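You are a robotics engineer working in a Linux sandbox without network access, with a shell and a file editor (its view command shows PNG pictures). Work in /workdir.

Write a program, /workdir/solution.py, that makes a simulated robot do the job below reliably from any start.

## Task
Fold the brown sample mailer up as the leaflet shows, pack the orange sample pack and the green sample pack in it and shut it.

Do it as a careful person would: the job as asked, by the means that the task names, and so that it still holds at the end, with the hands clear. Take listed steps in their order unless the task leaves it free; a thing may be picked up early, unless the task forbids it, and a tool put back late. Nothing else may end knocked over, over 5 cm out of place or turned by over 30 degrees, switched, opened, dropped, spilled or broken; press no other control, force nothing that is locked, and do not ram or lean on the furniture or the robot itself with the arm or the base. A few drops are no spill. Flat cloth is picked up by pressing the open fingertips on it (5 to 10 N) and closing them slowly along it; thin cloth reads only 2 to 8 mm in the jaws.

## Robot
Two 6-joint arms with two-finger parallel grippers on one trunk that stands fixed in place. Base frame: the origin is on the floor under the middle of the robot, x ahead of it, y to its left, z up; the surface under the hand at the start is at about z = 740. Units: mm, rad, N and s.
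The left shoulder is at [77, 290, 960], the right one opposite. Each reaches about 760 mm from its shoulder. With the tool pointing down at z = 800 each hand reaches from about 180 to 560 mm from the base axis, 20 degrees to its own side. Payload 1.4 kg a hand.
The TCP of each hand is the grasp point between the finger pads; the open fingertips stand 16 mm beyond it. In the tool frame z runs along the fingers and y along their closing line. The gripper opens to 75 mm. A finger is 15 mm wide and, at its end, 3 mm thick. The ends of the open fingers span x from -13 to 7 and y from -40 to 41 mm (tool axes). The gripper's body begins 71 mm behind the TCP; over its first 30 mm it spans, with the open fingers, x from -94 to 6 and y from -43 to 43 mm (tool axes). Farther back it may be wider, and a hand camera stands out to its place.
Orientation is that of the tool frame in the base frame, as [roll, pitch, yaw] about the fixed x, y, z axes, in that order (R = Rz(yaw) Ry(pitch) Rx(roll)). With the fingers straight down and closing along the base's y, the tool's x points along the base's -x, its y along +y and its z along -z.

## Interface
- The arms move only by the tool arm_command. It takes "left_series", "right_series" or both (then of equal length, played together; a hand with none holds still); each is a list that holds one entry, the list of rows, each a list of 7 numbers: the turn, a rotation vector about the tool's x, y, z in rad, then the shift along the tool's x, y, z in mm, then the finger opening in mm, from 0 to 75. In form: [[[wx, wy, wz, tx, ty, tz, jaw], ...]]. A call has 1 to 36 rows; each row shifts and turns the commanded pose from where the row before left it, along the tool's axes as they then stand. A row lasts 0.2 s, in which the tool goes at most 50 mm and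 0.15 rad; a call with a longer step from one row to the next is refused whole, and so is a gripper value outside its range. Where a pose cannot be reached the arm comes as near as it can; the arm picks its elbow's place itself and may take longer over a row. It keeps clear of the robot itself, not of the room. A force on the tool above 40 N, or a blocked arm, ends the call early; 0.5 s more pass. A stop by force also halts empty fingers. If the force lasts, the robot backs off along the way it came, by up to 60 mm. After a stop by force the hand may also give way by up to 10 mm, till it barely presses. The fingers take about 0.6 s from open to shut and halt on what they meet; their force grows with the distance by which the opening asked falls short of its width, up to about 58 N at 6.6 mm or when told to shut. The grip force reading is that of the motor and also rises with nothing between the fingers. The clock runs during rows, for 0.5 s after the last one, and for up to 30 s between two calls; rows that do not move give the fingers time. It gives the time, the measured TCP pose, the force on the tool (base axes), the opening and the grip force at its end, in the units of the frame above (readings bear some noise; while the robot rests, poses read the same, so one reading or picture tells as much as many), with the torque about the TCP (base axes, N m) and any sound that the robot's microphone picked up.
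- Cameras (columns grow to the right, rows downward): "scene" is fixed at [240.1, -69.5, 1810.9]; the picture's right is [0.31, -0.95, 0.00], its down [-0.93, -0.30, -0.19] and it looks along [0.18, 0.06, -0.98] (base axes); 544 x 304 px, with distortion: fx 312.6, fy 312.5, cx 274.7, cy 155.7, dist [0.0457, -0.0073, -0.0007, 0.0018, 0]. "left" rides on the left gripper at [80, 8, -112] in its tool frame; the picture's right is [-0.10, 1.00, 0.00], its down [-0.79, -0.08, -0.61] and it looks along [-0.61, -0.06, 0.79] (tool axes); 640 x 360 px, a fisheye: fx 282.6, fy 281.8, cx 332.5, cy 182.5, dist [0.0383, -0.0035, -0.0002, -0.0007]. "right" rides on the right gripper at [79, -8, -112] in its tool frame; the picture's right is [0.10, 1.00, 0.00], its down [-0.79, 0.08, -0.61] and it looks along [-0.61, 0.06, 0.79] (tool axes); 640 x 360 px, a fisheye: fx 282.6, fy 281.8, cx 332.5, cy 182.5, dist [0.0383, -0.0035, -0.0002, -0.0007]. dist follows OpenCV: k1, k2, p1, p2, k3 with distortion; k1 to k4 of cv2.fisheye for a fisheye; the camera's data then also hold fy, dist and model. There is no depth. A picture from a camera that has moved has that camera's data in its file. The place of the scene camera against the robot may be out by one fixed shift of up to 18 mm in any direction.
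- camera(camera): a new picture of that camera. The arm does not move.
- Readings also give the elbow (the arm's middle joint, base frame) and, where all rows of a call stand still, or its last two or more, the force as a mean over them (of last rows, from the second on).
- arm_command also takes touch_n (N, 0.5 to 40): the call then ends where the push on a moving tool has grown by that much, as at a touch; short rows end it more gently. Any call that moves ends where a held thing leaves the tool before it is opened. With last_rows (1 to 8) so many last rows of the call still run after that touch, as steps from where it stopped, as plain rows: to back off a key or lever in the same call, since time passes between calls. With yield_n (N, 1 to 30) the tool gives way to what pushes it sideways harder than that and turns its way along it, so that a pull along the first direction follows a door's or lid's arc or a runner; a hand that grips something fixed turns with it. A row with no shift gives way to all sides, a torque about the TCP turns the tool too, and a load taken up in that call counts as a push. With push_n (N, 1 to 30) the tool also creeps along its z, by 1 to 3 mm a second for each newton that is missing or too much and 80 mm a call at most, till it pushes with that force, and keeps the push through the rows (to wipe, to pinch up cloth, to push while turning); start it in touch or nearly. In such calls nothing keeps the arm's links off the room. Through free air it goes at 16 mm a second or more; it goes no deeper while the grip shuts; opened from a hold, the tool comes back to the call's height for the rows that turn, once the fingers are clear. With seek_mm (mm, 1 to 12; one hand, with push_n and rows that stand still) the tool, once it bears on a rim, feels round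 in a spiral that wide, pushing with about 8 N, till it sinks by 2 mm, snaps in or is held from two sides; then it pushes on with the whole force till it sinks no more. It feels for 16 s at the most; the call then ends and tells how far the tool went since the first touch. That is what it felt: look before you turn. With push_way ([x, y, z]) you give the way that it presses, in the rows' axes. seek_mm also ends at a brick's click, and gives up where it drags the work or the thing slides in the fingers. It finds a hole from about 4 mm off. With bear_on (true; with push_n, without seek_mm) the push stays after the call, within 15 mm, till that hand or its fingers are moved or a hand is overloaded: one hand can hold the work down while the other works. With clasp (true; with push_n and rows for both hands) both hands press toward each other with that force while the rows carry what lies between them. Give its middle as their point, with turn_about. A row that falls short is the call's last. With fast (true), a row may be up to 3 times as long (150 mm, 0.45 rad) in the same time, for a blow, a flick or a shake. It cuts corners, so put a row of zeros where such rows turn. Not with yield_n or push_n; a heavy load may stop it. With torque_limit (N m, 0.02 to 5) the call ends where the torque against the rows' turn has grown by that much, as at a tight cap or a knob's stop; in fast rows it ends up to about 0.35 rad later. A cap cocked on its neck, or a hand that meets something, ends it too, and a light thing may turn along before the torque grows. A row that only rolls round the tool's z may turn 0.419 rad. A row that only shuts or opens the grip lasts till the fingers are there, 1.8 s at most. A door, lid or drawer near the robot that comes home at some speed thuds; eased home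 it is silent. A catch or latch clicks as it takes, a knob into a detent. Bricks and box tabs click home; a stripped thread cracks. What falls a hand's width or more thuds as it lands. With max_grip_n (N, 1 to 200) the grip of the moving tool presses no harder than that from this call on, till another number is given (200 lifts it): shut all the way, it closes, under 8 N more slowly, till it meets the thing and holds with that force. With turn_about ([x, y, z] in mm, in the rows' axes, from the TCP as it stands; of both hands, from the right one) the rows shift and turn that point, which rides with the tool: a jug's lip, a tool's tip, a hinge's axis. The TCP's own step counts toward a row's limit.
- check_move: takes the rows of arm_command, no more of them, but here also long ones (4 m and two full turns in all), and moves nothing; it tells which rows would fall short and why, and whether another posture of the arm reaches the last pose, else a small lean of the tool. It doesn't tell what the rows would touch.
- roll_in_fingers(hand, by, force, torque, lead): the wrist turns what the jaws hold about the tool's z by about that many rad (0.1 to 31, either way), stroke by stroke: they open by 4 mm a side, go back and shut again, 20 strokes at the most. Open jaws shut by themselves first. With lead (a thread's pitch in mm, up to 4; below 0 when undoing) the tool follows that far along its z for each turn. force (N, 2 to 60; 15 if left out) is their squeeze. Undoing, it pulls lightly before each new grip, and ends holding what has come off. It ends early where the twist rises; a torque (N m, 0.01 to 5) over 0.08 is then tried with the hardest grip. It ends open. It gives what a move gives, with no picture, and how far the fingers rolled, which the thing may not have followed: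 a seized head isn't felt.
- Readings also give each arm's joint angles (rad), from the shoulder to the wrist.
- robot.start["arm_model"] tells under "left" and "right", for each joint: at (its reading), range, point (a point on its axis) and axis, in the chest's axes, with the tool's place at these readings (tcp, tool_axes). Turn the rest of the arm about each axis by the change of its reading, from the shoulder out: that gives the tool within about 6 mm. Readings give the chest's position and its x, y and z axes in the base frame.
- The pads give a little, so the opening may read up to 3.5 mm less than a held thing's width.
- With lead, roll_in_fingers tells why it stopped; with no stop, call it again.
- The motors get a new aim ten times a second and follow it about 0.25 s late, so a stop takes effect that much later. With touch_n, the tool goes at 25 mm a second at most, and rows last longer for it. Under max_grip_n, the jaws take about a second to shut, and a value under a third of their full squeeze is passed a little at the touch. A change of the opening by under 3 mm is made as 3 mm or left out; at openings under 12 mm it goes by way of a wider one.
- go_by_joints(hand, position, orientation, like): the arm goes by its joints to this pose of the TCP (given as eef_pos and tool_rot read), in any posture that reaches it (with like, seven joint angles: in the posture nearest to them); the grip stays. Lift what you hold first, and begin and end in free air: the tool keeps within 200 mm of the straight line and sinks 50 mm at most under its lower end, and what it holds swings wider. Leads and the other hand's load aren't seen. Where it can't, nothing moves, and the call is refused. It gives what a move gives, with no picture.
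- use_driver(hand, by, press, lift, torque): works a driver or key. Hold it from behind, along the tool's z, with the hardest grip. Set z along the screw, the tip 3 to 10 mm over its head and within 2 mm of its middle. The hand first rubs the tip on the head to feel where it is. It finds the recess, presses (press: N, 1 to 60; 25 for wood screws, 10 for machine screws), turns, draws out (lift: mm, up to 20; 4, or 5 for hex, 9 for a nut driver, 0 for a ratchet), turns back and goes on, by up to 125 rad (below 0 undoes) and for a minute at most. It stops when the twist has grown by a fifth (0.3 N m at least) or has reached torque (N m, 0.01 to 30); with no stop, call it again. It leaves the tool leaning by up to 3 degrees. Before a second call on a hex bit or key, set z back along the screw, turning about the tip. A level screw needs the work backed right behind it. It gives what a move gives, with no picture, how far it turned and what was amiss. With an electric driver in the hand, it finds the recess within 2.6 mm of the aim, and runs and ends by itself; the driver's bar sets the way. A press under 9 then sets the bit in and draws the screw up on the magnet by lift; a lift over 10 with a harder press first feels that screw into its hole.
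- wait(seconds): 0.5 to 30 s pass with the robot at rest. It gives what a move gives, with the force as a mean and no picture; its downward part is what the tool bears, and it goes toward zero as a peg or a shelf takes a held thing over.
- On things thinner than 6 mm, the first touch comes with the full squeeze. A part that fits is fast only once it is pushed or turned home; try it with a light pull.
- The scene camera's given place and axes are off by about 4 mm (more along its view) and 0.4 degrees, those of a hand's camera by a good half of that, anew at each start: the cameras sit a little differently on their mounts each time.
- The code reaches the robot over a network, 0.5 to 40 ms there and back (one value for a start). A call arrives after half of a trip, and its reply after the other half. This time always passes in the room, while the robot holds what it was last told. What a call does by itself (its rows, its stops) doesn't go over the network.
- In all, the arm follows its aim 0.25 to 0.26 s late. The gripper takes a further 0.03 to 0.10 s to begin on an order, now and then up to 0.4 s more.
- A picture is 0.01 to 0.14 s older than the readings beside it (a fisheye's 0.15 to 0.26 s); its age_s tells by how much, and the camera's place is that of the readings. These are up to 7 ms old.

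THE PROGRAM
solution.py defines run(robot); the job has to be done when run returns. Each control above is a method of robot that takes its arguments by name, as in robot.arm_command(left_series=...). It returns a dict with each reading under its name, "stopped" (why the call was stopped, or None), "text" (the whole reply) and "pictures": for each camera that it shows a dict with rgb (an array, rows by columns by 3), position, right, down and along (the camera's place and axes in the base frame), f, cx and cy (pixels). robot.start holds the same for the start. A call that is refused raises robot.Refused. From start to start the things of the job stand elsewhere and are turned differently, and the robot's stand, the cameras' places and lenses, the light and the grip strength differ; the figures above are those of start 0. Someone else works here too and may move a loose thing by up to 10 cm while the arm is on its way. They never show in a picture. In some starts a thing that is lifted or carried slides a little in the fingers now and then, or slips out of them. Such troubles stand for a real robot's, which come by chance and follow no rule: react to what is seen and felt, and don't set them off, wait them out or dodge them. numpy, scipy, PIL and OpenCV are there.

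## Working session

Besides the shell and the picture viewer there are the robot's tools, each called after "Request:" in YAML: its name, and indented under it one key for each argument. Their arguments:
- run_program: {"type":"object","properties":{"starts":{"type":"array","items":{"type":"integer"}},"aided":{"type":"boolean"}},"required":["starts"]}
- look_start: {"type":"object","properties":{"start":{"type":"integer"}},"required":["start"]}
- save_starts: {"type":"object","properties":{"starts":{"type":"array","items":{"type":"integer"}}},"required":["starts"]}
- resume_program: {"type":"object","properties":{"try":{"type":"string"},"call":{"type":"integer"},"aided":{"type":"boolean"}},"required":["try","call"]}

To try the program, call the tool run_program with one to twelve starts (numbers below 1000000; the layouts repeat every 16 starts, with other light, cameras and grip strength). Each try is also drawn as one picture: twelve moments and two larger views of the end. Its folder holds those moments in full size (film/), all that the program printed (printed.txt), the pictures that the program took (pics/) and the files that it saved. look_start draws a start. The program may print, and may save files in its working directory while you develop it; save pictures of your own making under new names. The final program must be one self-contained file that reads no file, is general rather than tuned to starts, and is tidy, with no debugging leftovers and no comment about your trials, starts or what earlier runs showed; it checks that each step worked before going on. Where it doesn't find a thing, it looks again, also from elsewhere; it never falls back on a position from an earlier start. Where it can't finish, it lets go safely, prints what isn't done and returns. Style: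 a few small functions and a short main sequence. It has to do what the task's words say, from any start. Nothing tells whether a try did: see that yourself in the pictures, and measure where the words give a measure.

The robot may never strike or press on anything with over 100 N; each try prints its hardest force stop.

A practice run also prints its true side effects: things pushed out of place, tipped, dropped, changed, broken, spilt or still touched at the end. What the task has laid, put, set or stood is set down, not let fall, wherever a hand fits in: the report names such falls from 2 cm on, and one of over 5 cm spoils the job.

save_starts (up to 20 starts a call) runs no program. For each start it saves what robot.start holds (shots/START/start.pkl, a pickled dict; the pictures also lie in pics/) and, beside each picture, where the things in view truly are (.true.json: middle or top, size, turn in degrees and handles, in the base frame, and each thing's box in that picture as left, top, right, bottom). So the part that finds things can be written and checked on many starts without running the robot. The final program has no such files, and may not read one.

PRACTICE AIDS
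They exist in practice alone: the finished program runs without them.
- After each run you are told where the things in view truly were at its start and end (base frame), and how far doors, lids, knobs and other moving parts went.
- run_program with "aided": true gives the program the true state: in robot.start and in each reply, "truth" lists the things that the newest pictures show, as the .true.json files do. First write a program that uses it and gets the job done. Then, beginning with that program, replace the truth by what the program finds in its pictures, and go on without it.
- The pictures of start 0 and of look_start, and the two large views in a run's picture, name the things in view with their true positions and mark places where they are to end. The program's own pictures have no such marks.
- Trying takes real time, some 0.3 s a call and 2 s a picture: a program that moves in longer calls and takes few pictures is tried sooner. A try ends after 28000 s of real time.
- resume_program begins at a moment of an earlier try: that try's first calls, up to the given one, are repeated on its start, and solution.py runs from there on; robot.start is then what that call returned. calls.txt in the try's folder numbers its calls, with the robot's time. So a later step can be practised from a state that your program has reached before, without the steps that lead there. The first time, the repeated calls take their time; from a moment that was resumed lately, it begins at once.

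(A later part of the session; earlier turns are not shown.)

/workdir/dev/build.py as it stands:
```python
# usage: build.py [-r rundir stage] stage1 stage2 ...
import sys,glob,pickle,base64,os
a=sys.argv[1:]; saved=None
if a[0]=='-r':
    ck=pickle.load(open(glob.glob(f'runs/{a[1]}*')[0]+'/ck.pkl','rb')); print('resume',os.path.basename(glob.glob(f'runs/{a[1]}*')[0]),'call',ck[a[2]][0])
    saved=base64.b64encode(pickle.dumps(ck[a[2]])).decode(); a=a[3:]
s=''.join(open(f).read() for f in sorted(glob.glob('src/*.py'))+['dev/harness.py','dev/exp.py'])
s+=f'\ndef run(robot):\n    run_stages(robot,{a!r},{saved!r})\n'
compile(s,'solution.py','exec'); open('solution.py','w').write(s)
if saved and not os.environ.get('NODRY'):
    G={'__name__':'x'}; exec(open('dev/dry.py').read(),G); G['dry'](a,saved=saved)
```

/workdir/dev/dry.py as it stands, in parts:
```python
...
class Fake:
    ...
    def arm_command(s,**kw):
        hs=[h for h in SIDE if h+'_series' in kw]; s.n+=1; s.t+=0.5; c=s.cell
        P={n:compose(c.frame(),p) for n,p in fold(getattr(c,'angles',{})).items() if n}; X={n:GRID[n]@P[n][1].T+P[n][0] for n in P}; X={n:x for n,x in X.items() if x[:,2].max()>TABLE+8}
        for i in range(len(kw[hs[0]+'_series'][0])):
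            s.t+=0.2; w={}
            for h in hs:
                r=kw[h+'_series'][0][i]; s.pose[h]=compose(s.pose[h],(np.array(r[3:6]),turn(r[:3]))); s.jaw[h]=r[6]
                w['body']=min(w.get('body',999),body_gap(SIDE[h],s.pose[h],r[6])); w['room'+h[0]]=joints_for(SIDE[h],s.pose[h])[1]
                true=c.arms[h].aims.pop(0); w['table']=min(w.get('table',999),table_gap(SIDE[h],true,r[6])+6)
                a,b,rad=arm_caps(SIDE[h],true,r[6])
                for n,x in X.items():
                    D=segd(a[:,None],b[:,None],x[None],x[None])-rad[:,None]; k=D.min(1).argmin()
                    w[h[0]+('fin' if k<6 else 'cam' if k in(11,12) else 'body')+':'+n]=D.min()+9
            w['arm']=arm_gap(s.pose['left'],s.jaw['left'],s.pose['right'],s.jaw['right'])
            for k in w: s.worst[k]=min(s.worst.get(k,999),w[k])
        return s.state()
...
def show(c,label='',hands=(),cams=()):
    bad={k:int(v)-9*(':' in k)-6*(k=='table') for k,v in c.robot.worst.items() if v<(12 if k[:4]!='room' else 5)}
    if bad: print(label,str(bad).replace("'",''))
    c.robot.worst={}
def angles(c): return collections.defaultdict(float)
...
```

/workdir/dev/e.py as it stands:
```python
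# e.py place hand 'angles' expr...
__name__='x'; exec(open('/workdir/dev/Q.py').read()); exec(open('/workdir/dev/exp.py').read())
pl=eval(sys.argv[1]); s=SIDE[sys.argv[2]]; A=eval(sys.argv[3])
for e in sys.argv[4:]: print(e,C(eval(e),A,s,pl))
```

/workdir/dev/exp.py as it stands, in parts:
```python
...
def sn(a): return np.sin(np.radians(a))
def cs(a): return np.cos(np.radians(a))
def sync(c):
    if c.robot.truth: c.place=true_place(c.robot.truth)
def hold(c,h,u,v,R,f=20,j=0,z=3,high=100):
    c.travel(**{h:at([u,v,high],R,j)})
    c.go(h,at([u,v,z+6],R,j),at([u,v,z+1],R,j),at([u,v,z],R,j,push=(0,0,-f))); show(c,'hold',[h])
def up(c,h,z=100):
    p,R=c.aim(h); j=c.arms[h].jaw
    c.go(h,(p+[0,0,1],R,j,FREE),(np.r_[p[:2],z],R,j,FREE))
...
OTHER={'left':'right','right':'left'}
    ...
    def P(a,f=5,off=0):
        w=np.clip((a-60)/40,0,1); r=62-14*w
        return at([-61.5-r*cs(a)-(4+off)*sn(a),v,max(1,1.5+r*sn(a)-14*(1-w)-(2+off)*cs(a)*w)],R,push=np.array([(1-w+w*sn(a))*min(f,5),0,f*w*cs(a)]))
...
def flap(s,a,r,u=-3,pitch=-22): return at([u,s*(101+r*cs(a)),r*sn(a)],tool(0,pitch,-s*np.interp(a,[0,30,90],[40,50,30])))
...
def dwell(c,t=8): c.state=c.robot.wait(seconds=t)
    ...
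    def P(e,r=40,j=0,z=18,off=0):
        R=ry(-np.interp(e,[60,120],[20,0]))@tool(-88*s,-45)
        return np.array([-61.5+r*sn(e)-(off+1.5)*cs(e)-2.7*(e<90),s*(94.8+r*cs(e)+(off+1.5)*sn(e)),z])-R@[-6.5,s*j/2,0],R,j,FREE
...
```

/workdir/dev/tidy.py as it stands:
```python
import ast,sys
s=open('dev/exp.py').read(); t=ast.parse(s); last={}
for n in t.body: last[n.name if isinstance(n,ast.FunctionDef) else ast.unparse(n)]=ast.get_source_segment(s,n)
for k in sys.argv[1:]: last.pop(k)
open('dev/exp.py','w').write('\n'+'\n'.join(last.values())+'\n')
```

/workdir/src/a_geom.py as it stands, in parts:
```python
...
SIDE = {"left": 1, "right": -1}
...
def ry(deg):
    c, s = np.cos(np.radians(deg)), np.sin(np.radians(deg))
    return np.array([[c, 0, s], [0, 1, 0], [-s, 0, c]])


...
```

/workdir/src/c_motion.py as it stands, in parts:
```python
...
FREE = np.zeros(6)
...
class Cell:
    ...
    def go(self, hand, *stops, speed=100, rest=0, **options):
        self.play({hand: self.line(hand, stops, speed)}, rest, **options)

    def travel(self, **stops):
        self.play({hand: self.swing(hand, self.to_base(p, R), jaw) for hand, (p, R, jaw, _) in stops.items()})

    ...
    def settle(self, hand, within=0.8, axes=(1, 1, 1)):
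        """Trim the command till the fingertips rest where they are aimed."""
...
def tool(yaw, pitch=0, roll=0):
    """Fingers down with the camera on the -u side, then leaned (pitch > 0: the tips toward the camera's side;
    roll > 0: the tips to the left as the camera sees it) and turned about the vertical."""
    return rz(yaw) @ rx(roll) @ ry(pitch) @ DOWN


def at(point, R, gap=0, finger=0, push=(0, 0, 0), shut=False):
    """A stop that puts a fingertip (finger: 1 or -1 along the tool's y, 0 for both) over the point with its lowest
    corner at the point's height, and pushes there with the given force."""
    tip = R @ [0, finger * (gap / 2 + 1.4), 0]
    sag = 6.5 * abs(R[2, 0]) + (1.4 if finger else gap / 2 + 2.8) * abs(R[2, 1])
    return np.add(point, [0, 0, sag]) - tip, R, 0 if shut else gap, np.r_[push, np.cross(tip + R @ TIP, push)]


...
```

```bash
cd /workdir && cat >> dev/exp.py <<'EOF'
def fe(s,e,r=40,j=0,z=18,off=0):
    R=ry(-np.interp(e,[-50,-5,60,120],[0,18,18,0]))@tool(-88*s,-45)
    return np.array([-61.5+r*sn(e)-(off+1.5)*cs(e)-2.7*(e<90),s*(94.8+r*cs(e)+(off+1.5)*sn(e)),z])-R@[-6.5,s*j/2,0],R,j,FREE
def front_ear(c,h,top=152):
    s=SIDE[h]; sync(c); P=lambda *a,**k:fe(s,*a,**k)
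    c.travel(**{h:P(-60,80,0,90)}); c.go(h,P(-70,75),P(-62,52),P(-40,44),P(-20,40)); show(c,'behind',[h],[h]); c.angles[h+' front ear']=175
    c.go(h,*[P(e,40,np.interp(e,[0,70,100,top],[0,70,70,40*sn(top)+3.5])) for e in np.linspace(0,top,15)],speed=60,rest=3); show(c,'ear',[h],[h]); dwell(c,6)
    c.go(h,*[P(e,40,70,off=3) for e in (130,110,90,70)],P(60,60,70,100)); show(c,'out',[],[h]); c.angles[h+' front ear']=90
def be(s,e,r=42,off=0,dv=0):
    R=ry(np.interp(e,[-40,-5,35,100],[3,17,17,-15]))@tool(82*s,np.interp(e,[-40,0,90],[40,36,33]))
    return np.array([61.5-r*sn(e)+(off+4)*cs(e),s*(94.8+dv+r*cs(e)+(off+1.5)*sn(e)),np.interp(e,[-40,0],[34,22])])-R@[6.5,0,0],R,0,FREE
def back_ear(c,h,top=160):
    s=SIDE[h]; sync(c); P=lambda *a,**k:be(s,*a,**k)
    c.travel(**{h:at([20,230*s,130],tool(0,-10))}); c.travel(**{h:P(-55,65,dv=75)}); show(c,'pre')
    c.go(h,P(-65,62,dv=20),P(-65,62,dv=-12),P(-45,56,dv=-18),P(-20,56,dv=-16)); show(c,'behind',[h],[h]); c.angles[h+' back ear']=175
    c.go(h,*[P(e) for e in np.linspace(0,top,15)],speed=60,rest=3); show(c,'ear',[h],[h]); dwell(c,6)
    c.go(h,*[P(e,off=3) for e in (130,110,90,70)],P(60,dv=60)); show(c,'out',[],[h]); c.angles[h+' back ear']=90
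EOF
python3 dev/tidy.py; python3 dev/e.py 380,0,0 left '{"back":90,"lid":-38,"left back ear":178,"left inner":14,"front":92,"left front ear":90}' 'be(1,-65,62,dv=-12)' 'be(1,-20,56,dv=-16)' 'be(1,0)' 'be(1,35)' 'be(1,55)' 'be(1,75)' 'be(1,100)' 'be(1,160)' 'fe(1,-70,75)' 'fe(1,-5)' 'fe(1,60,40,60)';  python3 dev/build.py -r 070 front1 "ears(c,'right')" know
```

```text
be(1,-65,62,dv=-12) [ 5 63 70 53 50 86] r32 b276 t33 {}
be(1,-20,56,dv=-16) [ 2 63 74 59 52 83] r28 b274 t26 {}
be(1,0) [ 2 64 74 64 54 83] r24 b259 t20 {}
be(1,35) [ 4 58 84 58 54 84] r30 b235 t22 {}
be(1,55) [  6  49 100  40  55  87] r31 b214 t29 {}
be(1,75) [  8  42 113  23  57  90] r27 b194 t34 {}
be(1,100) [ 12  37 125   1  60  94] r23 b165 t35 {}
be(1,160) [ 17  40 117   3  62  99] r18 b185 t35 {fin:back: 5, fin:left back ear: 5, body:left wing: 1}
fe(1,-70,75) [ 23  13 160 -16  50 -56] r14 b29 t34 {}
fe(1,-5) [ 18  19 160 -33  53 -66] r14 b59 t29 {}
fe(1,60,40,60) [ 21  24 157 -37  55 -62] r17 b55 t19 {}
resume 070_start15 call 139
behind {rfin:right front ear: -3}
ear {rfin:front: 0}
behind {rfin:right back ear: -3}
ear {rfin:back: 2, rbody:right wing: -2}
time 39
```

```bash
cd /workdir && sed -i 's/R=ry(np.interp(e,\[-40,-5,35,100\],\[3,17,17,-15\]))@tool(82\*s,/R=ry(np.interp(e,[-40,-5,35,100,150],[3,17,17,-15,-24]))@tool(82*s,/' dev/exp.py;  python3 dev/build.py -r 070 front1 "ears(c,'right')" know
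```

```text
resume 070_start15 call 139
behind {rfin:right front ear: -3}
ear {rfin:front: 0}
behind {rfin:right back ear: -3}
time 39
```

Request:
resume_program:
  try: "070_start15"
  call: 139
  aided: true

```text
start 15: the program ran to its end; ended at 233 s after 4 calls; force stops 1, the hardest at 61 N; side effects: sample mailer is still touched; sample mailer right front ear is still touched; picture: runs/071_start15/film.png
truly, at the start (base frame, mm): brown sample mailer middle [391.0, 93.0, 741.0], turned -108.0 degrees; orange sample pack middle [458.0, 483.0, 749.0], turned 11.0 degrees; brown sample mailer inside top [394.0, 92.0, 743.0], turned -108.0 degrees; green sample pack middle [363.0, -279.0, 749.0], turned 155.0 degrees; brown sample mailer right inner wall middle [331.0, -96.0, 741.0], turned to 0.0 degrees (shut 90.0, open 0.0); brown sample mailer right wall top middle [341.0, -64.0, 741.0], turned to 0.0 degrees (shut 90.0, open 0.0); brown sample mailer right outer wall middle [352.0, -31.0, 741.0], turned to 0.0 degrees (shut 90.0, open 0.0); brown sample mailer left front ear middle [340.0, 238.0, 741.0], turned to -0.0 degrees (shut 90.0, open 0.0); brown sample mailer right front ear middle [266.0, 4.0, 741.0], turned to -0.0 degrees (shut 90.0, open 0.0); brown sample mailer right back ear middle [441.0, -51.0, 741.0], turned to 0.0 degrees (shut 90.0, open 0.0); brown sample mailer left outer wall middle [430.0, 217.0, 741.0], turned to 0.0 degrees (shut 90.0, open 0.0); brown sample mailer front wall middle [302.0, 121.0, 741.0], turned to 0.0 degrees (shut 90.0, open 0.0); brown sample mailer left wall top middle [440.0, 251.0, 741.0], turned to 0.0 degrees (shut 90.0, open 0.0); brown sample mailer left inner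 wall middle [451.0, 283.0, 741.0], turned to 0.0 degrees (shut 90.0, open 0.0); brown sample mailer right lid wing middle [534.0, -68.0, 741.0], turned to 0.0 degrees (shut 90.0, open 0.0); brown sample mailer left back ear middle [515.0, 183.0, 741.0], turned to 0.0 degrees (shut 90.0, open 0.0)
truly, at the end (base frame, mm): brown sample mailer middle [399.0, 26.0, 741.0], turned -96.0 degrees; orange sample pack middle [458.0, 483.0, 749.0], turned 11.0 degrees; brown sample mailer inside top [403.0, 26.0, 743.0], turned -96.0 degrees; green sample pack middle [363.0, -279.0, 749.0], turned 155.0 degrees; brown sample mailer right front ear middle [344.0, -85.0, 771.0], turned to 38.3 degrees (shut 90.0, open 0.0); brown sample mailer right wall top middle [382.0, -138.0, 742.0], turned to -0.2 degrees (shut 90.0, open 0.0); brown sample mailer right outer wall middle [386.0, -103.0, 742.0], turned to 0.0 degrees (shut 90.0, open 0.0); brown sample mailer left outer wall middle [413.0, 155.0, 742.0], turned to 0.1 degrees (shut 90.0, open 0.0); brown sample mailer back wall middle [461.0, 20.0, 773.0], turned to 89.8 degrees (shut 90.0, open 0.0); brown sample mailer right inner wall middle [379.0, -171.0, 749.0], turned to 13.4 degrees (shut 90.0, open 0.0); brown sample mailer left back ear middle [492.0, 131.0, 772.0], turned to -45.0 degrees (shut 90.0, open 0.0); brown sample mailer front wall middle [339.0, 32.0, 773.0], turned to 92.0 degrees (shut 90.0, open 0.0); brown sample mailer left front ear middle [335.0, 150.0, 772.0], turned to -37.3 degrees (shut 90.0, open 0.0); brown sample mailer left wall top middle [416.0, 190.0, 742.0], turned to -0.8 degrees (shut 90.0, open 0.0); brown sample mailer left lid wing middle [508.0, 126.0, 853.0], turned to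 1.4 degrees (shut 90.0, open 0.0); brown sample mailer lid middle [497.0, 16.0, 852.0], turned to -37.5 degrees (shut 90.0, open 0.0)
truly, parts that move: brown sample mailer right inner wall turns from 90 (shut) to 0 (open) degrees: 0 at the start, 0 to 13.4 on the way, 13.4 at the end; brown sample mailer right wall top turns from 90 (shut) to 0 (open) degrees: 0 at the start, -0.2 to 0 on the way, -0.2 at the end; brown sample mailer right outer wall turns from 90 (shut) to 0 (open) degrees: 0 at the start, 0 to 0.5 on the way, 0 at the end; brown sample mailer left front ear turns from 90 (shut) to 0 (open) degrees: -0 at the start, -67.6 to 0.1 on the way, -37.3 at the end; brown sample mailer right front ear turns from 90 (shut) to 0 (open) degrees: -0 at the start, -67.6 to 38.3 on the way, 38.3 at the end; brown sample mailer right back ear turns from 90 (shut) to 0 (open) degrees: 0 at the start, -78.9 to 0 on the way, -45 at the end; brown sample mailer left outer wall turns from 90 (shut) to 0 (open) degrees: 0 at the start, 0 to 0.5 on the way, 0.1 at the end; brown sample mailer front wall turns from 90 (shut) to 0 (open) degrees: 0 at the start, 0 to 157.6 on the way, 92 at the end
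== ears(c,'right') call 139 t 227.4
142 behind: R[ -84.4 -139.6 11. ] e[-5.9 -3.2 -2.5] f[-1 0 2] g0/38 |box [0. 0. 0.] z0 t0| Li=13 Ri=13 F=92 B=90 LFe=-37 RFe=-21 LBe=-45 lid=-37 Lw=1
  [call 143 stopped: stopped in row 7 (right hand): the force on the tool passed it]
n.py", line 619, in ears
    def ears(c,h): front_ear(c,h); back_ear(c,h)
                   ~~~~~~~~~^^^^^
  File "solution.py", line 661, in front_ear
    c.go(h,*[P(e,40,np.interp(e,[0,70,100,top],[0,70,70,40*sn(top)+3.5])) for e in np.linspace(0,top,15)],speed=60,rest=3); show(c,'ear',[h],[h]); dwell(c,6)
    ~~~~^^^^^^^^^^^^^^^^^^^^^^^^^^^^^^^^^^^^^^^^^^^^^^^^^^^^^^^^^^^^^^^^^^^^^^^^^^^^^^^^^^^^^^^^^^^^^^^^^^^^^^^^^^^^^^^^^^
  File "solution.py", line 420, in go
    self.play({hand: self.line(hand, stops, speed)}, rest, **options)
    ~~~~~~~~~^^^^^^^^^^^^^^^^^^^^^^^^^^^^^^^^^^^^^^^^^^^^^^^^^^^^^^^^
  File "solution.py", line 415, in play
    raise Failed("a move was stopped: " + stop)
<run_path>.Failed: a move was stopped: stopped in row 7 (right hand): the force on the tool passed its limit at 61 N (the readings are from after the stop); the commanded pose is now the measured one
```

```bash
cd /workdir && cat >> dev/exp.py <<'EOF'
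def be(s,end,e,r=42,off=0,dv=0):
    R=ry(end*np.interp(e,[-40,-5,35,100,150],[3,17,17,-15,-24] if end>0 else [0,17,17,-3,-8]))@tool((76+6*end)*s,np.interp(e,[-40,0,90],[40,36,33]))
    return np.array([end*(61.5-r*sn(e)+(off+4)*cs(e)),s*(94.8+dv+r*cs(e)+(off+1.5)*sn(e)),np.interp(e,[-40,0],[34,24])])-R@[6.5,0,0],R,0,FREE
def ear(c,h,end,top=160):
    s=SIDE[h]; sync(c); P=lambda *a,**k:be(s,end,*a,**k); name=h+(' back ear' if end>0 else ' front ear')
    p,R,_,_=P(-60,65,dv=60); c.travel(**{h:at([p[0]*0.7,230*s,130],tool(20*s,5))}); c.travel(**{h:(p+[0,0,30],R,0,FREE)})
    c.go(h,P(-65,62,dv=20),P(-65,62,dv=-12),P(-45,56,dv=-18),P(-20,56,dv=-16)); show(c,'behind',[h],[h]); c.angles[name]=178
    c.go(h,*[P(e) for e in np.linspace(0,top,15)],speed=60,rest=3); show(c,'ear',[h],[h]); dwell(c,6)
    c.go(h,*[P(e,off=3) for e in (130,110,90,70)],P(60,dv=60)); show(c,'out',[],[h]); c.angles[name]=90
def ears(c,h): ear(c,h,-1); ear(c,h,1)
EOF
python3 dev/tidy.py fe front_ear back_ear; sed -i "s/a,b,rad=arm_caps(SIDE\[h\],true,r\[6\])/a,b,rad=arm_caps(SIDE[h],true,r[6]); w['tips']=min(w.get('tips',999),a[:4,2].min()-TABLE+9)/" dev/dry.py;  python3 dev/e.py 380,0,0 left '{"back":90,"lid":-38,"left back ear":-40,"left inner":14,"front":92,"left front ear":178}' 'be(1,-1,-65,62,dv=-12)' 'be(1,-1,0)' 'be(1,-1,35)'  'be(1,-1,100)' 'be(1,-1,160)';  python3 dev/build.py -r 070 front1 "ears(c,'right')" know
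```

```text
be(1,-1,-65,62,dv=-12) [ 10  32 136  19  51  77] r38 b73 t34 {}
be(1,-1,0) [  5  29 138   6  57  72] r36 b95 t38 {}
be(1,-1,35) [  6  31 132   9  58  74] r42 b117 t40 {}
be(1,-1,100) [ 12  45 107  36  57  81] r37 b174 t35 {}
be(1,-1,160) [ 18  45 108  36  55  87] r30 b157 t30 {body:left wing: -1}
resume 070_start15 call 139
behind {rfin:right front ear: -4}
ear {rbody:right wing: -5}
out {rbody:right wing: -1}
behind {rfin:right back ear: -3}
time 42
```

```bash
cd /workdir && sed -i 's/tool((76+6\*end)\*s,/tool((85-3*end)*s,/; s/\[0,17,17,-3,-8\]/[0,16,16,-3,-5]/' dev/exp.py; python3 dev/e.py 380,0,0 left '{"back":90,"lid":-38,"left back ear":-40,"left inner":14,"front":92,"left front ear":178}' 'be(1,-1,-65,62,dv=-12)' 'be(1,-1,0)' 'be(1,-1,160)';  python3 dev/build.py -r 070 front1 "ears(c,'right')" know
```

```text
be(1,-1,-65,62,dv=-12) [ 10  26 153  -5  50 100] r17 b50 t34 {}
be(1,-1,0) [  4  28 152 -17  55  92] r23 b74 t28 {}
be(1,-1,160) [ 19  35 128  11  57 111] r7 b131 t36 {}
resume 070_start15 call 139
behind {roomr: 0, rfin:right front ear: -3}
ear {roomr: 0}
out {roomr: 0}
behind {rfin:right back ear: -3}
time 43
```

```bash
cd /workdir && sed -i 's/tool((85-3\*end)\*s,/tool((79+3*end)*s,/; s/\[0,16,16,-3,-5\]/[0,16,16,0,0]/' dev/exp.py;  python3 dev/build.py -r 070 front1 "ears(c,'right')" know
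```

```text
resume 070_start15 call 139
behind {rfin:right front ear: -3}
behind {rfin:right back ear: -3}
time 42
```

Request:
resume_program:
  try: "070_start15"
  call: 139
  aided: true

```text
start 15: the program ran to its end; ended at 273 s after 23 calls; force stops 0; side effects: sample mailer is still touched; picture: runs/072_start15/film.png
truly, at the start (base frame, mm): brown sample mailer middle [391.0, 93.0, 741.0], turned -108.0 degrees; orange sample pack middle [458.0, 483.0, 749.0], turned 11.0 degrees; brown sample mailer inside top [394.0, 92.0, 743.0], turned -108.0 degrees; green sample pack middle [363.0, -279.0, 749.0], turned 155.0 degrees; brown sample mailer right inner wall middle [331.0, -96.0, 741.0], turned to 0.0 degrees (shut 90.0, open 0.0); brown sample mailer right wall top middle [341.0, -64.0, 741.0], turned to 0.0 degrees (shut 90.0, open 0.0); brown sample mailer right outer wall middle [352.0, -31.0, 741.0], turned to 0.0 degrees (shut 90.0, open 0.0); brown sample mailer left front ear middle [340.0, 238.0, 741.0], turned to -0.0 degrees (shut 90.0, open 0.0); brown sample mailer right front ear middle [266.0, 4.0, 741.0], turned to -0.0 degrees (shut 90.0, open 0.0); brown sample mailer right back ear middle [441.0, -51.0, 741.0], turned to 0.0 degrees (shut 90.0, open 0.0); brown sample mailer left outer wall middle [430.0, 217.0, 741.0], turned to 0.0 degrees (shut 90.0, open 0.0); brown sample mailer front wall middle [302.0, 121.0, 741.0], turned to 0.0 degrees (shut 90.0, open 0.0); brown sample mailer left wall top middle [440.0, 251.0, 741.0], turned to 0.0 degrees (shut 90.0, open 0.0); brown sample mailer left inner wall middle [451.0, 283.0, 741.0], turned to 0.0 degrees (shut 90.0, open 0.0); brown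 sample mailer right lid wing middle [534.0, -68.0, 741.0], turned to 0.0 degrees (shut 90.0, open 0.0); brown sample mailer left back ear middle [515.0, 183.0, 741.0], turned to 0.0 degrees (shut 90.0, open 0.0)
truly, at the end (base frame, mm): brown sample mailer middle [399.0, 26.0, 741.0], turned -96.0 degrees; orange sample pack middle [458.0, 483.0, 749.0], turned 11.0 degrees; brown sample mailer inside top [403.0, 25.0, 743.0], turned -96.0 degrees; green sample pack middle [363.0, -279.0, 749.0], turned 155.0 degrees; brown sample mailer right inner wall middle [379.0, -171.0, 749.0], turned to 13.4 degrees (shut 90.0, open 0.0); brown sample mailer right wall top middle [383.0, -138.0, 742.0], turned to 0.1 degrees (shut 90.0, open 0.0); brown sample mailer left outer wall middle [413.0, 155.0, 742.0], turned to 0.1 degrees (shut 90.0, open 0.0); brown sample mailer right outer wall middle [386.0, -104.0, 741.0], turned to -0.0 degrees (shut 90.0, open 0.0); brown sample mailer back wall middle [465.0, 19.0, 773.0], turned to 82.6 degrees (shut 90.0, open 0.0); brown sample mailer left back ear middle [495.0, 131.0, 769.0], turned to -45.0 degrees (shut 90.0, open 0.0); brown sample mailer right back ear middle [428.0, -72.0, 775.0], turned to 91.3 degrees (shut 90.0, open 0.0); brown sample mailer front wall middle [334.0, 32.0, 772.0], turned to 82.0 degrees (shut 90.0, open 0.0); brown sample mailer left wall top middle [416.0, 190.0, 742.0], turned to -0.8 degrees (shut 90.0, open 0.0); brown sample mailer left front ear middle [329.0, 150.0, 769.0], turned to -37.3 degrees (shut 90.0, open 0.0); brown sample mailer right front ear middle [352.0, -65.0, 775.0], turned to 89.7 degrees (shut 90.0, open 0.0); brown sample mailer right lid wing middle [501.0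, -95.0, 847.0], turned to 0.0 degrees (shut 90.0, open 0.0)
truly, parts that move: brown sample mailer right inner wall turns from 90 (shut) to 0 (open) degrees: 0 at the start, 0 to 13.4 on the way, 13.4 at the end; brown sample mailer right wall top turns from 90 (shut) to 0 (open) degrees: 0 at the start, -0.2 to 0.1 on the way, 0.1 at the end; brown sample mailer right outer wall turns from 90 (shut) to 0 (open) degrees: 0 at the start, 0 to 0 on the way, -0 at the end; brown sample mailer left front ear turns from 90 (shut) to 0 (open) degrees: -0 at the start, -37.3 to -0 on the way, -37.3 at the end; brown sample mailer right front ear turns from 90 (shut) to 0 (open) degrees: -0 at the start, -37.3 to 152.5 on the way, 89.7 at the end; brown sample mailer right back ear turns from 90 (shut) to 0 (open) degrees: 0 at the start, -45 to 154.9 on the way, 91.3 at the end; brown sample mailer left outer wall turns from 90 (shut) to 0 (open) degrees: 0 at the start, 0 to 0.1 on the way, 0.1 at the end; brown sample mailer front wall turns from 90 (shut) to 0 (open) degrees: 0 at the start, 0 to 94.5 on the way, 82 at the end
== ears(c,'right') call 139 t 227.4
143 behind: R[ -84.8 -135.4 28.4] e[-2.2 0.5 3.1] f[ 1 0 -2] g0/39 |box [0. 0. 0.] z0 t0| Ri=13 F=94 B=90 LFe=-37 RFe=-19 LBe=-45 lid=-37 Lw=1
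145 ear: R[-39.2 -61.7 19.7] e[ 2.9 -0.6 -0.7] f[ 2 0 -3] g0/39 |box [0.5 0. 0.2] z0 t0| Ri=13 F=82 B=89 LFe=-37 RFe=152 LBe=-45 RBe=-45 lid=-37 Lw=1
148 out: |box [0.5 0. 0.2] z0 t0| Ri=13 F=82 B=89 LFe=-37 RFe=89 LBe=-45 RBe=-45 Lw=1
152 behind: R[ 91. -133.7 26.7] e[6.7 2.2 1.7] f[-4 0 2] g0/38 |box [0. 0. 0.] z0 t0| Ri=13 F=82 B=89 LFe=-37 LBe=-45 RBe=-26 Lw=1
154 ear: R[ 44.9 -61.8 20.6] e[-0.6 -0.5 -0.5] f[-4 -2 3] g0/38 |box [-0.2 0. -0.2] z0 t0| F=82 B=82 LFe=-37 RFe=89 LBe=-45 RBe=154 lid=-38
157 out: |box [0. 0. 0.] z0 t0| Ri=13 F=82 B=82 LFe=-37 RFe=89 LBe=-45 RBe=91
158 after ears(c,'right'): |box [0. 0. 0.] z0 t0| Ri=13 F=82 B=82 LFe=-37 RFe=89 LBe=-45 RBe=91
== know call 158 t 272.2
162 after know: |box [0. 0. 0.] z0 t0| Ri=13 F=82 B=82 LFe=-37 RFe=89 LBe=-45 RBe=91
```

```bash
cd /workdir && cat >> dev/exp.py <<'EOF'
def be(s,end,e,r=42,off=0,dv=0,z=None):
    R=ry(end*np.interp(e,[-40,-5,35,100,150],[3,17,17,-15,-24] if end>0 else [0,16,16,0,0]))@tool((79+3*end)*s,np.interp(e,[-40,0,90],[40,36,32]))
    return np.array([end*(61.5-r*sn(e)+(off+4)*cs(e)),s*(94.8+dv+r*cs(e)+(off+1.5)*sn(e)),z or np.interp(e,[-40,0,70,160],[34,24,30,16])])-R@[6.5,0,0],R,0,FREE
def ear(c,h,end,top=162):
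    s=SIDE[h]; sync(c); P=lambda *a,**k:be(s,end,*a,**k); name=h+(' back ear' if end>0 else ' front ear')
    p,R,_,_=P(-60,65,dv=60); c.travel(**{h:at([p[0]*0.7,230*s,130],tool(20*s,5))}); c.travel(**{h:(p+[0,0,30],R,0,FREE)})
    c.go(h,P(-65,62,dv=20),P(-65,62,dv=-12),P(-45,56,dv=-18),P(-20,56,dv=-16)); c.angles[name]=178
    c.go(h,*[P(e) for e in np.linspace(0,top,15)],speed=60,rest=3); show(c,'ear',[h],[h]); dwell(c,6)
    c.go(h,*[P(e,off=3,z=14) for e in (130,110,90,70)],P(60,dv=60,z=45)); show(c,'out',[],[h]); c.angles[name]=90
def anchor(c,h):
    s=SIDE[h]; o=OTHER[h]; up(c,o,110); c.travel(**{o:at([0,-230*s,140],tool(20*s,-10)),h:at([0,200*s,140],tool(-20*s,-10))}); sync(c)
    hold(c,h,0,25*s,tool(-85*s,-30),22,high=100); sync(c)
EOF
python3 dev/tidy.py;  python3 dev/build.py -r 070 front1 "ears(c,'right')" "anchor(c,'right')" "ears(c,'left')" know
```

```text
resume 070_start15 call 139
ear {rfin:right front ear: -3}
ear {rfin:right back ear: -3}
ear {lfin:left front ear: -4}
ear {rooml: 0, lfin:left back ear: -3}
time 93
```

```bash
cd /workdir; python3 dev/e.py 399,26,-5.8 left '{"back":90,"lid":-38}' 'be(1,1,-60,65,dv=60,z=64)' 'be(1,1,-65,62,dv=20)' 'be(1,1,-65,62,dv=-12)' 'be(1,1,-20,56,dv=-16)' 'be(1,1,0)' 'be(1,1,35)'
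```

```text
be(1,1,-60,65,dv=60,z=64) [-5 88 14 97 53 66] r-9 b228 t63 {}
be(1,1,-65,62,dv=20) [ 0 85 26 84 52 72] r2 b238 t33 {}
be(1,1,-65,62,dv=-12) [ 3 80 35 76 51 76] r8 b248 t33 {}
be(1,1,-20,56,dv=-16) [ 1 78 43 80 54 74] r7 b254 t27 {}
be(1,1,0) [ 0 78 43 85 57 74] r3 b253 t22 {fin:left back ear: -1}
be(1,1,35) [ 1 69 61 75 58 76] r12 b269 t28 {fin:left back ear: 2}
```

```bash
cd /workdir && sed -i 's/@tool((79+3\*end)\*s,np.interp(e,\[-40,0,90\],\[40,36,32\]))/@tool((np.interp(e,[20,100],[93,82]) if end>0 else 76)*s,np.interp(e,[-40,0,90],[40,36,32]))/; s/p,R,_,_=P(-60,65,dv=60)/p,R,_,_=P(-55,62,dv=45)/' dev/exp.py;  python3 dev/build.py -r 070 front1 "ears(c,'right')" "anchor(c,'right')" "ears(c,'left')" know
```

```text
resume 070_start15 call 139
ear {rfin:right front ear: -3}
ear {roomr: 4, rfin:right back ear: -3}
ear {lfin:left front ear: -4}
ear {rooml: 3, lfin:left back ear: -2}
time 94
```

Request:
resume_program:
  try: "070_start15"
  call: 139
  aided: true

```text
start 15: the program ran to its end; ended at 330 s after 43 calls; force stops 0; side effects: sample mailer is still touched; picture: runs/073_start15/film.png
truly, at the start (base frame, mm): brown sample mailer middle [391.0, 93.0, 741.0], turned -108.0 degrees; orange sample pack middle [458.0, 483.0, 749.0], turned 11.0 degrees; brown sample mailer inside top [394.0, 92.0, 743.0], turned -108.0 degrees; green sample pack middle [363.0, -279.0, 749.0], turned 155.0 degrees; brown sample mailer right inner wall middle [331.0, -96.0, 741.0], turned to 0.0 degrees (shut 90.0, open 0.0); brown sample mailer right wall top middle [341.0, -64.0, 741.0], turned to 0.0 degrees (shut 90.0, open 0.0); brown sample mailer right outer wall middle [352.0, -31.0, 741.0], turned to 0.0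 degrees (shut 90.0, open 0.0); brown sample mailer left front ear middle [340.0, 238.0, 741.0], turned to -0.0 degrees (shut 90.0, open 0.0); brown sample mailer right front ear middle [266.0, 4.0, 741.0], turned to -0.0 degrees (shut 90.0, open 0.0); brown sample mailer right back ear middle [441.0, -51.0, 741.0], turned to 0.0 degrees (shut 90.0, open 0.0); brown sample mailer left outer wall middle [430.0, 217.0, 741.0], turned to 0.0 degrees (shut 90.0, open 0.0); brown sample mailer front wall middle [302.0, 121.0, 741.0], turned to 0.0 degrees (shut 90.0, open 0.0); brown sample mailer left wall top middle [440.0, 251.0, 741.0], turned to 0.0 degrees (shut 90.0, open 0.0); brown sample mailer left inner wall middle [451.0, 283.0, 741.0], turned to 0.0 degrees (shut 90.0, open 0.0); brown sample mailer right lid wing middle [534.0, -68.0, 741.0], turned to 0.0 degrees (shut 90.0, open 0.0); brown sample mailer left back ear middle [515.0, 183.0, 741.0], turned to 0.0 degrees (shut 90.0, open 0.0)
truly, at the end (base frame, mm): brown sample mailer middle [400.0, 26.0, 741.0], turned -95.0 degrees; orange sample pack middle [458.0, 483.0, 749.0], turned 11.0 degrees; brown sample mailer inside top [404.0, 26.0, 743.0], turned -95.0 degrees; green sample pack middle [363.0, -279.0, 749.0], turned 155.0 degrees; brown sample mailer left inner wall middle [419.0, 224.0, 748.0], turned to 13.4 degrees (shut 90.0, open 0.0); brown sample mailer right front ear middle [357.0, -63.0, 773.0], turned to 93.4 degrees (shut 90.0, open 0.0); brown sample mailer left wall top middle [416.0, 190.0, 742.0], turned to -0.8 degrees (shut 90.0, open 0.0); brown sample mailer front wall middle [338.0, 32.0, 773.0], turned to 87.3 degrees (shut 90.0, open 0.0); brown sample mailer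 right back ear middle [432.0, -71.0, 776.0], turned to 92.1 degrees (shut 90.0, open 0.0); brown sample mailer back wall middle [468.0, 20.0, 773.0], turned to 79.3 degrees (shut 90.0, open 0.0); brown sample mailer left outer wall middle [412.0, 156.0, 742.0], turned to 0.1 degrees (shut 90.0, open 0.0); brown sample mailer right outer wall middle [388.0, -103.0, 741.0], turned to 0.0 degrees (shut 90.0, open 0.0); brown sample mailer left back ear middle [449.0, 117.0, 776.0], turned to 89.6 degrees (shut 90.0, open 0.0); brown sample mailer left front ear middle [374.0, 121.0, 773.0], turned to 95.4 degrees (shut 90.0, open 0.0); brown sample mailer left lid wing middle [529.0, 125.0, 844.0], turned to 1.4 degrees (shut 90.0, open 0.0); brown sample mailer lid middle [519.0, 15.0, 843.0], turned to -38.6 degrees (shut 90.0, open 0.0)
truly, parts that move: brown sample mailer right inner wall turns from 90 (shut) to 0 (open) degrees: 0 at the start, 0 to 13.4 on the way, 13.4 at the end; brown sample mailer right wall top turns from 90 (shut) to 0 (open) degrees: 0 at the start, 0 to 0.1 on the way, 0.1 at the end; brown sample mailer right outer wall turns from 90 (shut) to 0 (open) degrees: 0 at the start, 0 to 0 on the way, 0 at the end; brown sample mailer left front ear turns from 90 (shut) to 0 (open) degrees: -0 at the start, -37.3 to 161.5 on the way, 95.4 at the end; brown sample mailer right front ear turns from 90 (shut) to 0 (open) degrees: -0 at the start, -37.3 to 158.8 on the way, 93.4 at the end; brown sample mailer right back ear turns from 90 (shut) to 0 (open) degrees: 0 at the start, -45 to 156.2 on the way, 92.1 at the end; brown sample mailer left outer wall turns from 90 (shut) to 0 (open) degrees: 0 at the start, 0 to 0.1 on the way, 0.1 at the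 end; brown sample mailer front wall turns from 90 (shut) to 0 (open) degrees: 0 at the start, 0 to 95.6 on the way, 87.3 at the end
== ears(c,'right') call 139 t 227.4
144 ear: R[-39.9 -61.3 12.3] e[ 3.5 -0.6 -0.3] f[ 2 -1 -2] g0/38 |box [1.2 0. 0.4] z0 t0| Ri=13 F=86 B=89 LFe=-37 RFe=158 LBe=-45 RBe=-45 lid=-37 Lw=1
147 out: |box [1.2 0. 0.4] z0 t0| Ri=13 F=86 B=89 LFe=-37 RFe=93 LBe=-45 RBe=-45 Lw=1
152 ear: R[ 45.7 -61.5 12.5] e[-1.1 -0.7 -0.7] f[-4 -2 3] g0/38 |box [0. 0. 0.] z0 t0| F=86 B=82 LFe=-37 RFe=93 LBe=-45 RBe=155 lid=-38
155 out: |box [0. 0. 0.] z0 t0| Ri=13 F=86 B=82 LFe=-37 RFe=93 LBe=-45 RBe=92
156 after ears(c,'right'): |box [0. 0. 0.] z0 t0| Ri=13 F=86 B=82 LFe=-37 RFe=93 LBe=-45 RBe=92
== anchor(c,'right') call 156 t 272.8
160 hold: R[-10. -33.4 -5.1] e[-10. -8.4 -11.3] f[ 0 -2 27] g0/39 |box [ 0.2 0. -0.3] z0 t0| Li=13 Ri=13 F=86 B=82 RFe=93 RBe=92 lid=-38
161 after anchor(c,'right'): |box [0. 0. 0.] z0 t0| Li=13 Ri=13 F=86 B=82 RFe=93 RBe=92 lid=-38
== ears(c,'left') call 161 t 285.8
166 ear: L[-41.4 63.3 10.2] e[ 2. 2.6 -2.4] f[ 4 1 -2] g0/43 |box [0. 0. 0.] z0 t0| Li=13 F=87 B=82 LFe=161 RFe=93 LBe=-45 RBe=92 lid=-38
169 out: |box [0. 0. 0.] z0 t0| Li=13 F=87 B=82 LFe=95 RFe=93 LBe=-45 RBe=92 lid=-38
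174 ear: L[43.6 62.4 11.8] e[-3.2 1.6 -1.3] f[-5 1 2] g0/43 |box [ 0.2 0. -0.2] z0 t0| F=87 B=79 LFe=95 RFe=93 LBe=151 RBe=92 lid=-38 Lw=1
177 out: |box [ 0.2 0. -0.2] z0 t0| Li=13 F=87 B=79 LFe=95 RFe=93 LBe=89 RBe=92 Lw=1
178 after ears(c,'left'): |box [ 0.2 0. -0.2] z0 t0| Li=13 F=87 B=79 LFe=95 RFe=93 LBe=89 RBe=92 Lw=1
== know call 178 t 328.8
182 after know: |box [0. 0. 0.] z0 t0| Li=13 F=87 B=79 LFe=95 RFe=93 LBe=89 RBe=92 lid=-38 Lw=1
```

```bash
cd /workdir && cat >> dev/exp.py <<'EOF'
def square(c,h):
    s=SIDE[h]; R=tool(80*s,48); sync(c); P=lambda z,f=0: at([0,78*s,z],R,56,0,(0,0,-f))
    c.go(h,at([0,150*s,85],R,56),P(80)); c.go(h,P(66),P(57,3),speed=30,rest=2); show(c,'square',[h],[h]); c.go(h,P(85),at([0,170*s,110],R,0)); show(c,'squared',[h],[h]); c.angles.update(front=90,back=90)
def sweep(c,h):
    s=SIDE[h]; sync(c); c.travel(**{h:flap(s,30,165)}); c.go(h,flap(s,5,145)); c.go(h,flap(s,1.5,142),flap(s,1.5,112),speed=50); show(c,'under',[h],[h]); c.angles[h+' inner']=0
    c.go(h,*[flap(s,a,np.interp(a,[40,90],[112,108]),np.interp(a,[40,90],[-3,17]),np.interp(a,[40,90],[-22,-47])) for a in (*range(5,85,10),87)],speed=80); show(c,'up',[h],[h,OTHER[h]])
EOF
python3 dev/tidy.py;  python3 dev/build.py -r 073 know "square(c,'left')" "sweep(c,'left')" "roll(c,'left')"
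```

```text
resume 073_start15 call 182
square {lfin:left front ear: -2, lfin:left back ear: -2}
under {lfin:left inner: -4}
270 {lfin:left front ear: 2}
pressed {lfin:left front ear: 2, lfin:left back ear: 2}
pressed {lfin:left back ear: 2}
sq {lfin:left front ear: -4, lfin:left back ear: -3}
time 24
```

Request:
resume_program:
  try: "073_start15"
  call: 182
  aided: true

```text
start 15: the program ran to its end; ended at 360 s after 26 calls; force stops 0; side effects: sample mailer is still touched; sample mailer left side is still touched; sample mailer left inner is still touched; sample mailer left roll is still touched; picture: runs/074_start15/film.png
truly, at the start (base frame, mm): brown sample mailer middle [391.0, 93.0, 741.0], turned -108.0 degrees; orange sample pack middle [458.0, 483.0, 749.0], turned 11.0 degrees; brown sample mailer inside top [394.0, 92.0, 743.0], turned -108.0 degrees; green sample pack middle [363.0, -279.0, 749.0], turned 155.0 degrees; brown sample mailer right inner wall middle [331.0, -96.0, 741.0], turned to 0.0 degrees (shut 90.0, open 0.0); brown sample mailer right wall top middle [341.0, -64.0, 741.0], turned to 0.0 degrees (shut 90.0, open 0.0); brown sample mailer right outer wall middle [352.0, -31.0, 741.0], turned to 0.0 degrees (shut 90.0, open 0.0); brown sample mailer left front ear middle [340.0, 238.0, 741.0], turned to -0.0 degrees (shut 90.0, open 0.0); brown sample mailer right front ear middle [266.0, 4.0, 741.0], turned to -0.0 degrees (shut 90.0, open 0.0); brown sample mailer right back ear middle [441.0, -51.0, 741.0], turned to 0.0 degrees (shut 90.0, open 0.0); brown sample mailer left outer wall middle [430.0, 217.0, 741.0], turned to 0.0 degrees (shut 90.0, open 0.0); brown sample mailer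 front wall middle [302.0, 121.0, 741.0], turned to 0.0 degrees (shut 90.0, open 0.0); brown sample mailer left wall top middle [440.0, 251.0, 741.0], turned to 0.0 degrees (shut 90.0, open 0.0); brown sample mailer left inner wall middle [451.0, 283.0, 741.0], turned to 0.0 degrees (shut 90.0, open 0.0); brown sample mailer right lid wing middle [534.0, -68.0, 741.0], turned to 0.0 degrees (shut 90.0, open 0.0); brown sample mailer left back ear middle [515.0, 183.0, 741.0], turned to 0.0 degrees (shut 90.0, open 0.0)
truly, at the end (base frame, mm): brown sample mailer middle [402.0, 26.0, 741.0], turned -96.0 degrees; orange sample pack middle [458.0, 483.0, 749.0], turned 11.0 degrees; brown sample mailer inside top [406.0, 26.0, 743.0], turned -96.0 degrees; green sample pack middle [363.0, -279.0, 749.0], turned 155.0 degrees; brown sample mailer left outer wall middle [412.0, 124.0, 773.0], turned to 90.3 degrees (shut 90.0, open 0.0); brown sample mailer left inner wall middle [411.0, 117.0, 777.0], turned to 118.0 degrees (shut 90.0, open 0.0); brown sample mailer left back ear middle [449.0, 117.0, 775.0], turned to 89.9 degrees (shut 90.0, open 0.0); brown sample mailer left wall top middle [411.0, 120.0, 806.0], turned to 61.6 degrees (shut 90.0, open 0.0); brown sample mailer left front ear middle [376.0, 124.0, 773.0], turned to 89.9 degrees (shut 90.0, open 0.0); brown sample mailer right front ear middle [357.0, -63.0, 773.0], turned to 93.4 degrees (shut 90.0, open 0.0); brown sample mailer front wall middle [339.0, 32.0, 773.0], turned to 87.4 degrees (shut 90.0, open 0.0); brown sample mailer right back ear middle [430.0, -71.0, 775.0], turned to 92.1 degrees (shut 90.0, open 0.0); brown sample mailer back wall middle [467.0, 19.0, 773.0], turned to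 82.6 degrees (shut 90.0, open 0.0); brown sample mailer right outer wall middle [388.0, -103.0, 742.0], turned to 0.0 degrees (shut 90.0, open 0.0); brown sample mailer left lid wing middle [525.0, 124.0, 847.0], turned to 1.4 degrees (shut 90.0, open 0.0); brown sample mailer right wall top middle [385.0, -138.0, 742.0], turned to 0.1 degrees (shut 90.0, open 0.0)
truly, parts that move: brown sample mailer right inner wall turns from 90 (shut) to 0 (open) degrees: 0 at the start, 0 to 13.4 on the way, 13.4 at the end; brown sample mailer right wall top turns from 90 (shut) to 0 (open) degrees: 0 at the start, 0 to 0.1 on the way, 0.1 at the end; brown sample mailer right outer wall turns from 90 (shut) to 0 (open) degrees: 0 at the start, 0 to 0 on the way, 0 at the end; brown sample mailer left front ear turns from 90 (shut) to 0 (open) degrees: -0 at the start, -37.3 to 161.5 on the way, 89.9 at the end; brown sample mailer right front ear turns from 90 (shut) to 0 (open) degrees: -0 at the start, -37.3 to 158.8 on the way, 93.4 at the end; brown sample mailer right back ear turns from 90 (shut) to 0 (open) degrees: 0 at the start, -45 to 156.2 on the way, 92.1 at the end; brown sample mailer left outer wall turns from 90 (shut) to 0 (open) degrees: 0 at the start, 0 to 90.5 on the way, 90.3 at the end; brown sample mailer front wall turns from 90 (shut) to 0 (open) degrees: 0 at the start, 0 to 95.6 on the way, 87.4 at the end
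== square(c,'left') call 182 t 330.0
185 square: L[-2.9 77.4 61.7] e[-2.9 -0.6 -0.1] f[-3 1 6] g56/0 |box [0. 0. 0.] z0 t0| Li=13 F=87 B=80 LFe=95 RFe=93 LBe=92 RBe=92 lid=-38 Lw=1
187 squared: L[ 1.2 171.5 112.2] e[ 1.2 1.5 -2.6] f[-4 -3 2] g0/43 |box [0. 0. 0.] z0 t0| Li=13 F=87 B=80 LFe=95 RFe=93 LBe=89 RBe=92 lid=-38 Lw=1
188 after square(c,'left'): |box [0. 0. 0.] z0 t0| Li=13 F=87 B=80 LFe=95 RFe=93 LBe=89 RBe=92 lid=-38 Lw=1
== sweep(c,'left') call 188 t 337.2
192 under: L[ -6.3 227.5 0.9] e[-3.3 14.5 -5.7] f[-3 17 10] g0/43 |box [0. 0. 0.] z0 t0| Lt=-1 Li=11 Ri=13 F=87 B=80 LFe=95 RFe=93 LBe=89 RBe=92 lid=-38
195 up: L[ 12.1 108.6 109.1] e[-3.7 2. -4.4] f[ 3 1 -2] g0/43 |box [0. 0. 0.] z0 t0| Lo=72 Lt=7 Li=28 F=87 B=80 LFe=95 RFe=93 LBe=89 RBe=92 Lw=1
196 after sweep(c,'left'): |box [0. 0. 0.] z0 t0| Lo=72 Lt=7 Li=27 F=87 B=80 LFe=95 RFe=93 LBe=89 RBe=92 Lw=1
== roll(c,'left') call 196 t 348.6
198 180: L[24.4 79.2 59.3] e[ 4.4 -1.1 2.8] f[-2 2 4] g71/0 |box [ 0.2 0. -0. ] z0 t0| Lo=90 Lt=16 Li=72 F=87 B=80 LFe=95 RFe=93 LBe=91 RBe=92 Lw=1
200 270: L[28.9 90.8 25.8] e[ 8.9 -4.1 9. ] f[-12 4 17] g17/14 |box [ 1.2 0. -0.2] z0 t0| Lo=90 Lt=42 Li=124 F=87 B=80 LFe=90 RFe=93 LBe=89 RBe=92 Lw=1
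202 pressed: L[30.1 91.8 16.7] e[ 8.1 -2.2 5. ] f[-8 4 23] g14/9 |box [ 1.2 0. -0.2] z0 t0| Lo=90 Lt=49 Li=122 F=87 B=81 LFe=89 RFe=93 LBe=89 RBe=92 Lw=1
  [call 203 stopped: stopped in row 1 (left hand): the held thing left the tool; th]
205 pressed: L[24.8 93.6 12.5] e[ 2.8 -0.4 1.7] f[-1 0 24] g12/1 |box [ 1.2 0. -0.2] z0 t0| Lo=90 Lt=57 Li=118 F=87 B=82 LFe=89 RFe=93 LBe=89 RBe=92 Lw=1
207 sq: L[23.4 93.9 11. ] e[ 1.4 -0.1 0.3] f[ 2 -1 23] g9/31 |box [ 1.2 0. -0.2] z0 t0| Lo=90 Lt=61 Li=118 F=87 B=82 LFe=89 RFe=93 LBe=89 RBe=92 Lw=1
208 after roll(c,'left'): |box [ 1.2 0. -0.2] z0 t0| Lo=90 Lt=61 Li=118 F=87 B=82 LFe=89 RFe=93 LBe=89 RBe=92 Lw=1
```

```bash
cd /workdir && cat >> dev/exp.py <<'EOF'
def square(c,h):
    s=SIDE[h]; R=tool(86*s,50); sync(c); P=lambda z,j,f=0: at([2,72*s,z],R,j,0,(0,0,-f))
    c.go(h,at([0,150*s,85],R,72),P(80,72)); c.go(h,P(66,72),P(58,72,5),speed=30); c.go(h,P(55,56,8),P(52,38,9),speed=8,rest=1); show(c,'square',[h],[h])
    c.go(h,P(80,38),at([0,170*s,110],R,0)); show(c,'squared',[h],[h]); c.angles.update(front=90,back=90)
def sweep(c,h):
    s=SIDE[h]; sync(c); c.travel(**{h:flap(s,30,165)}); c.go(h,flap(s,6,150)); c.go(h,flap(s,2,142),speed=50); c.settle(h,1); c.go(h,flap(s,2.5,128),flap(s,3,112),speed=50); show(c,'under',[h],[h]); c.angles[h+' inner']=0
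    c.go(h,*[flap(s,a,np.interp(a,[40,90],[112,108]),np.interp(a,[40,90],[-3,17]),np.interp(a,[40,90],[-22,-47])) for a in (*range(5,85,10),87)],speed=80); show(c,'up',[h],[h,OTHER[h]])
def letgo(c,h):
    s=SIDE[h]; R=tool(0,-47); c.go(h,at([22,94*s,12],R,30),speed=20,rest=3); show(c,'open',[h],[OTHER[h]]); dwell(c,3); show(c,'later',[h],[OTHER[h]])
EOF
python3 dev/tidy.py;  python3 dev/build.py -r 073 know "square(c,'left')" "sweep(c,'left')" "roll(c,'left')" "letgo(c,'left')"
```

```text
resume 073_start15 call 182
square {lfin:left front ear: -4, lfin:left back ear: -4}
under {lfin:left inner: -3}
270 {lfin:left front ear: 2}
pressed {lfin:left front ear: 2, lfin:left back ear: 2}
pressed {lfin:left back ear: 2}
sq {lfin:left front ear: -4, lfin:left back ear: -3}
time 30
```

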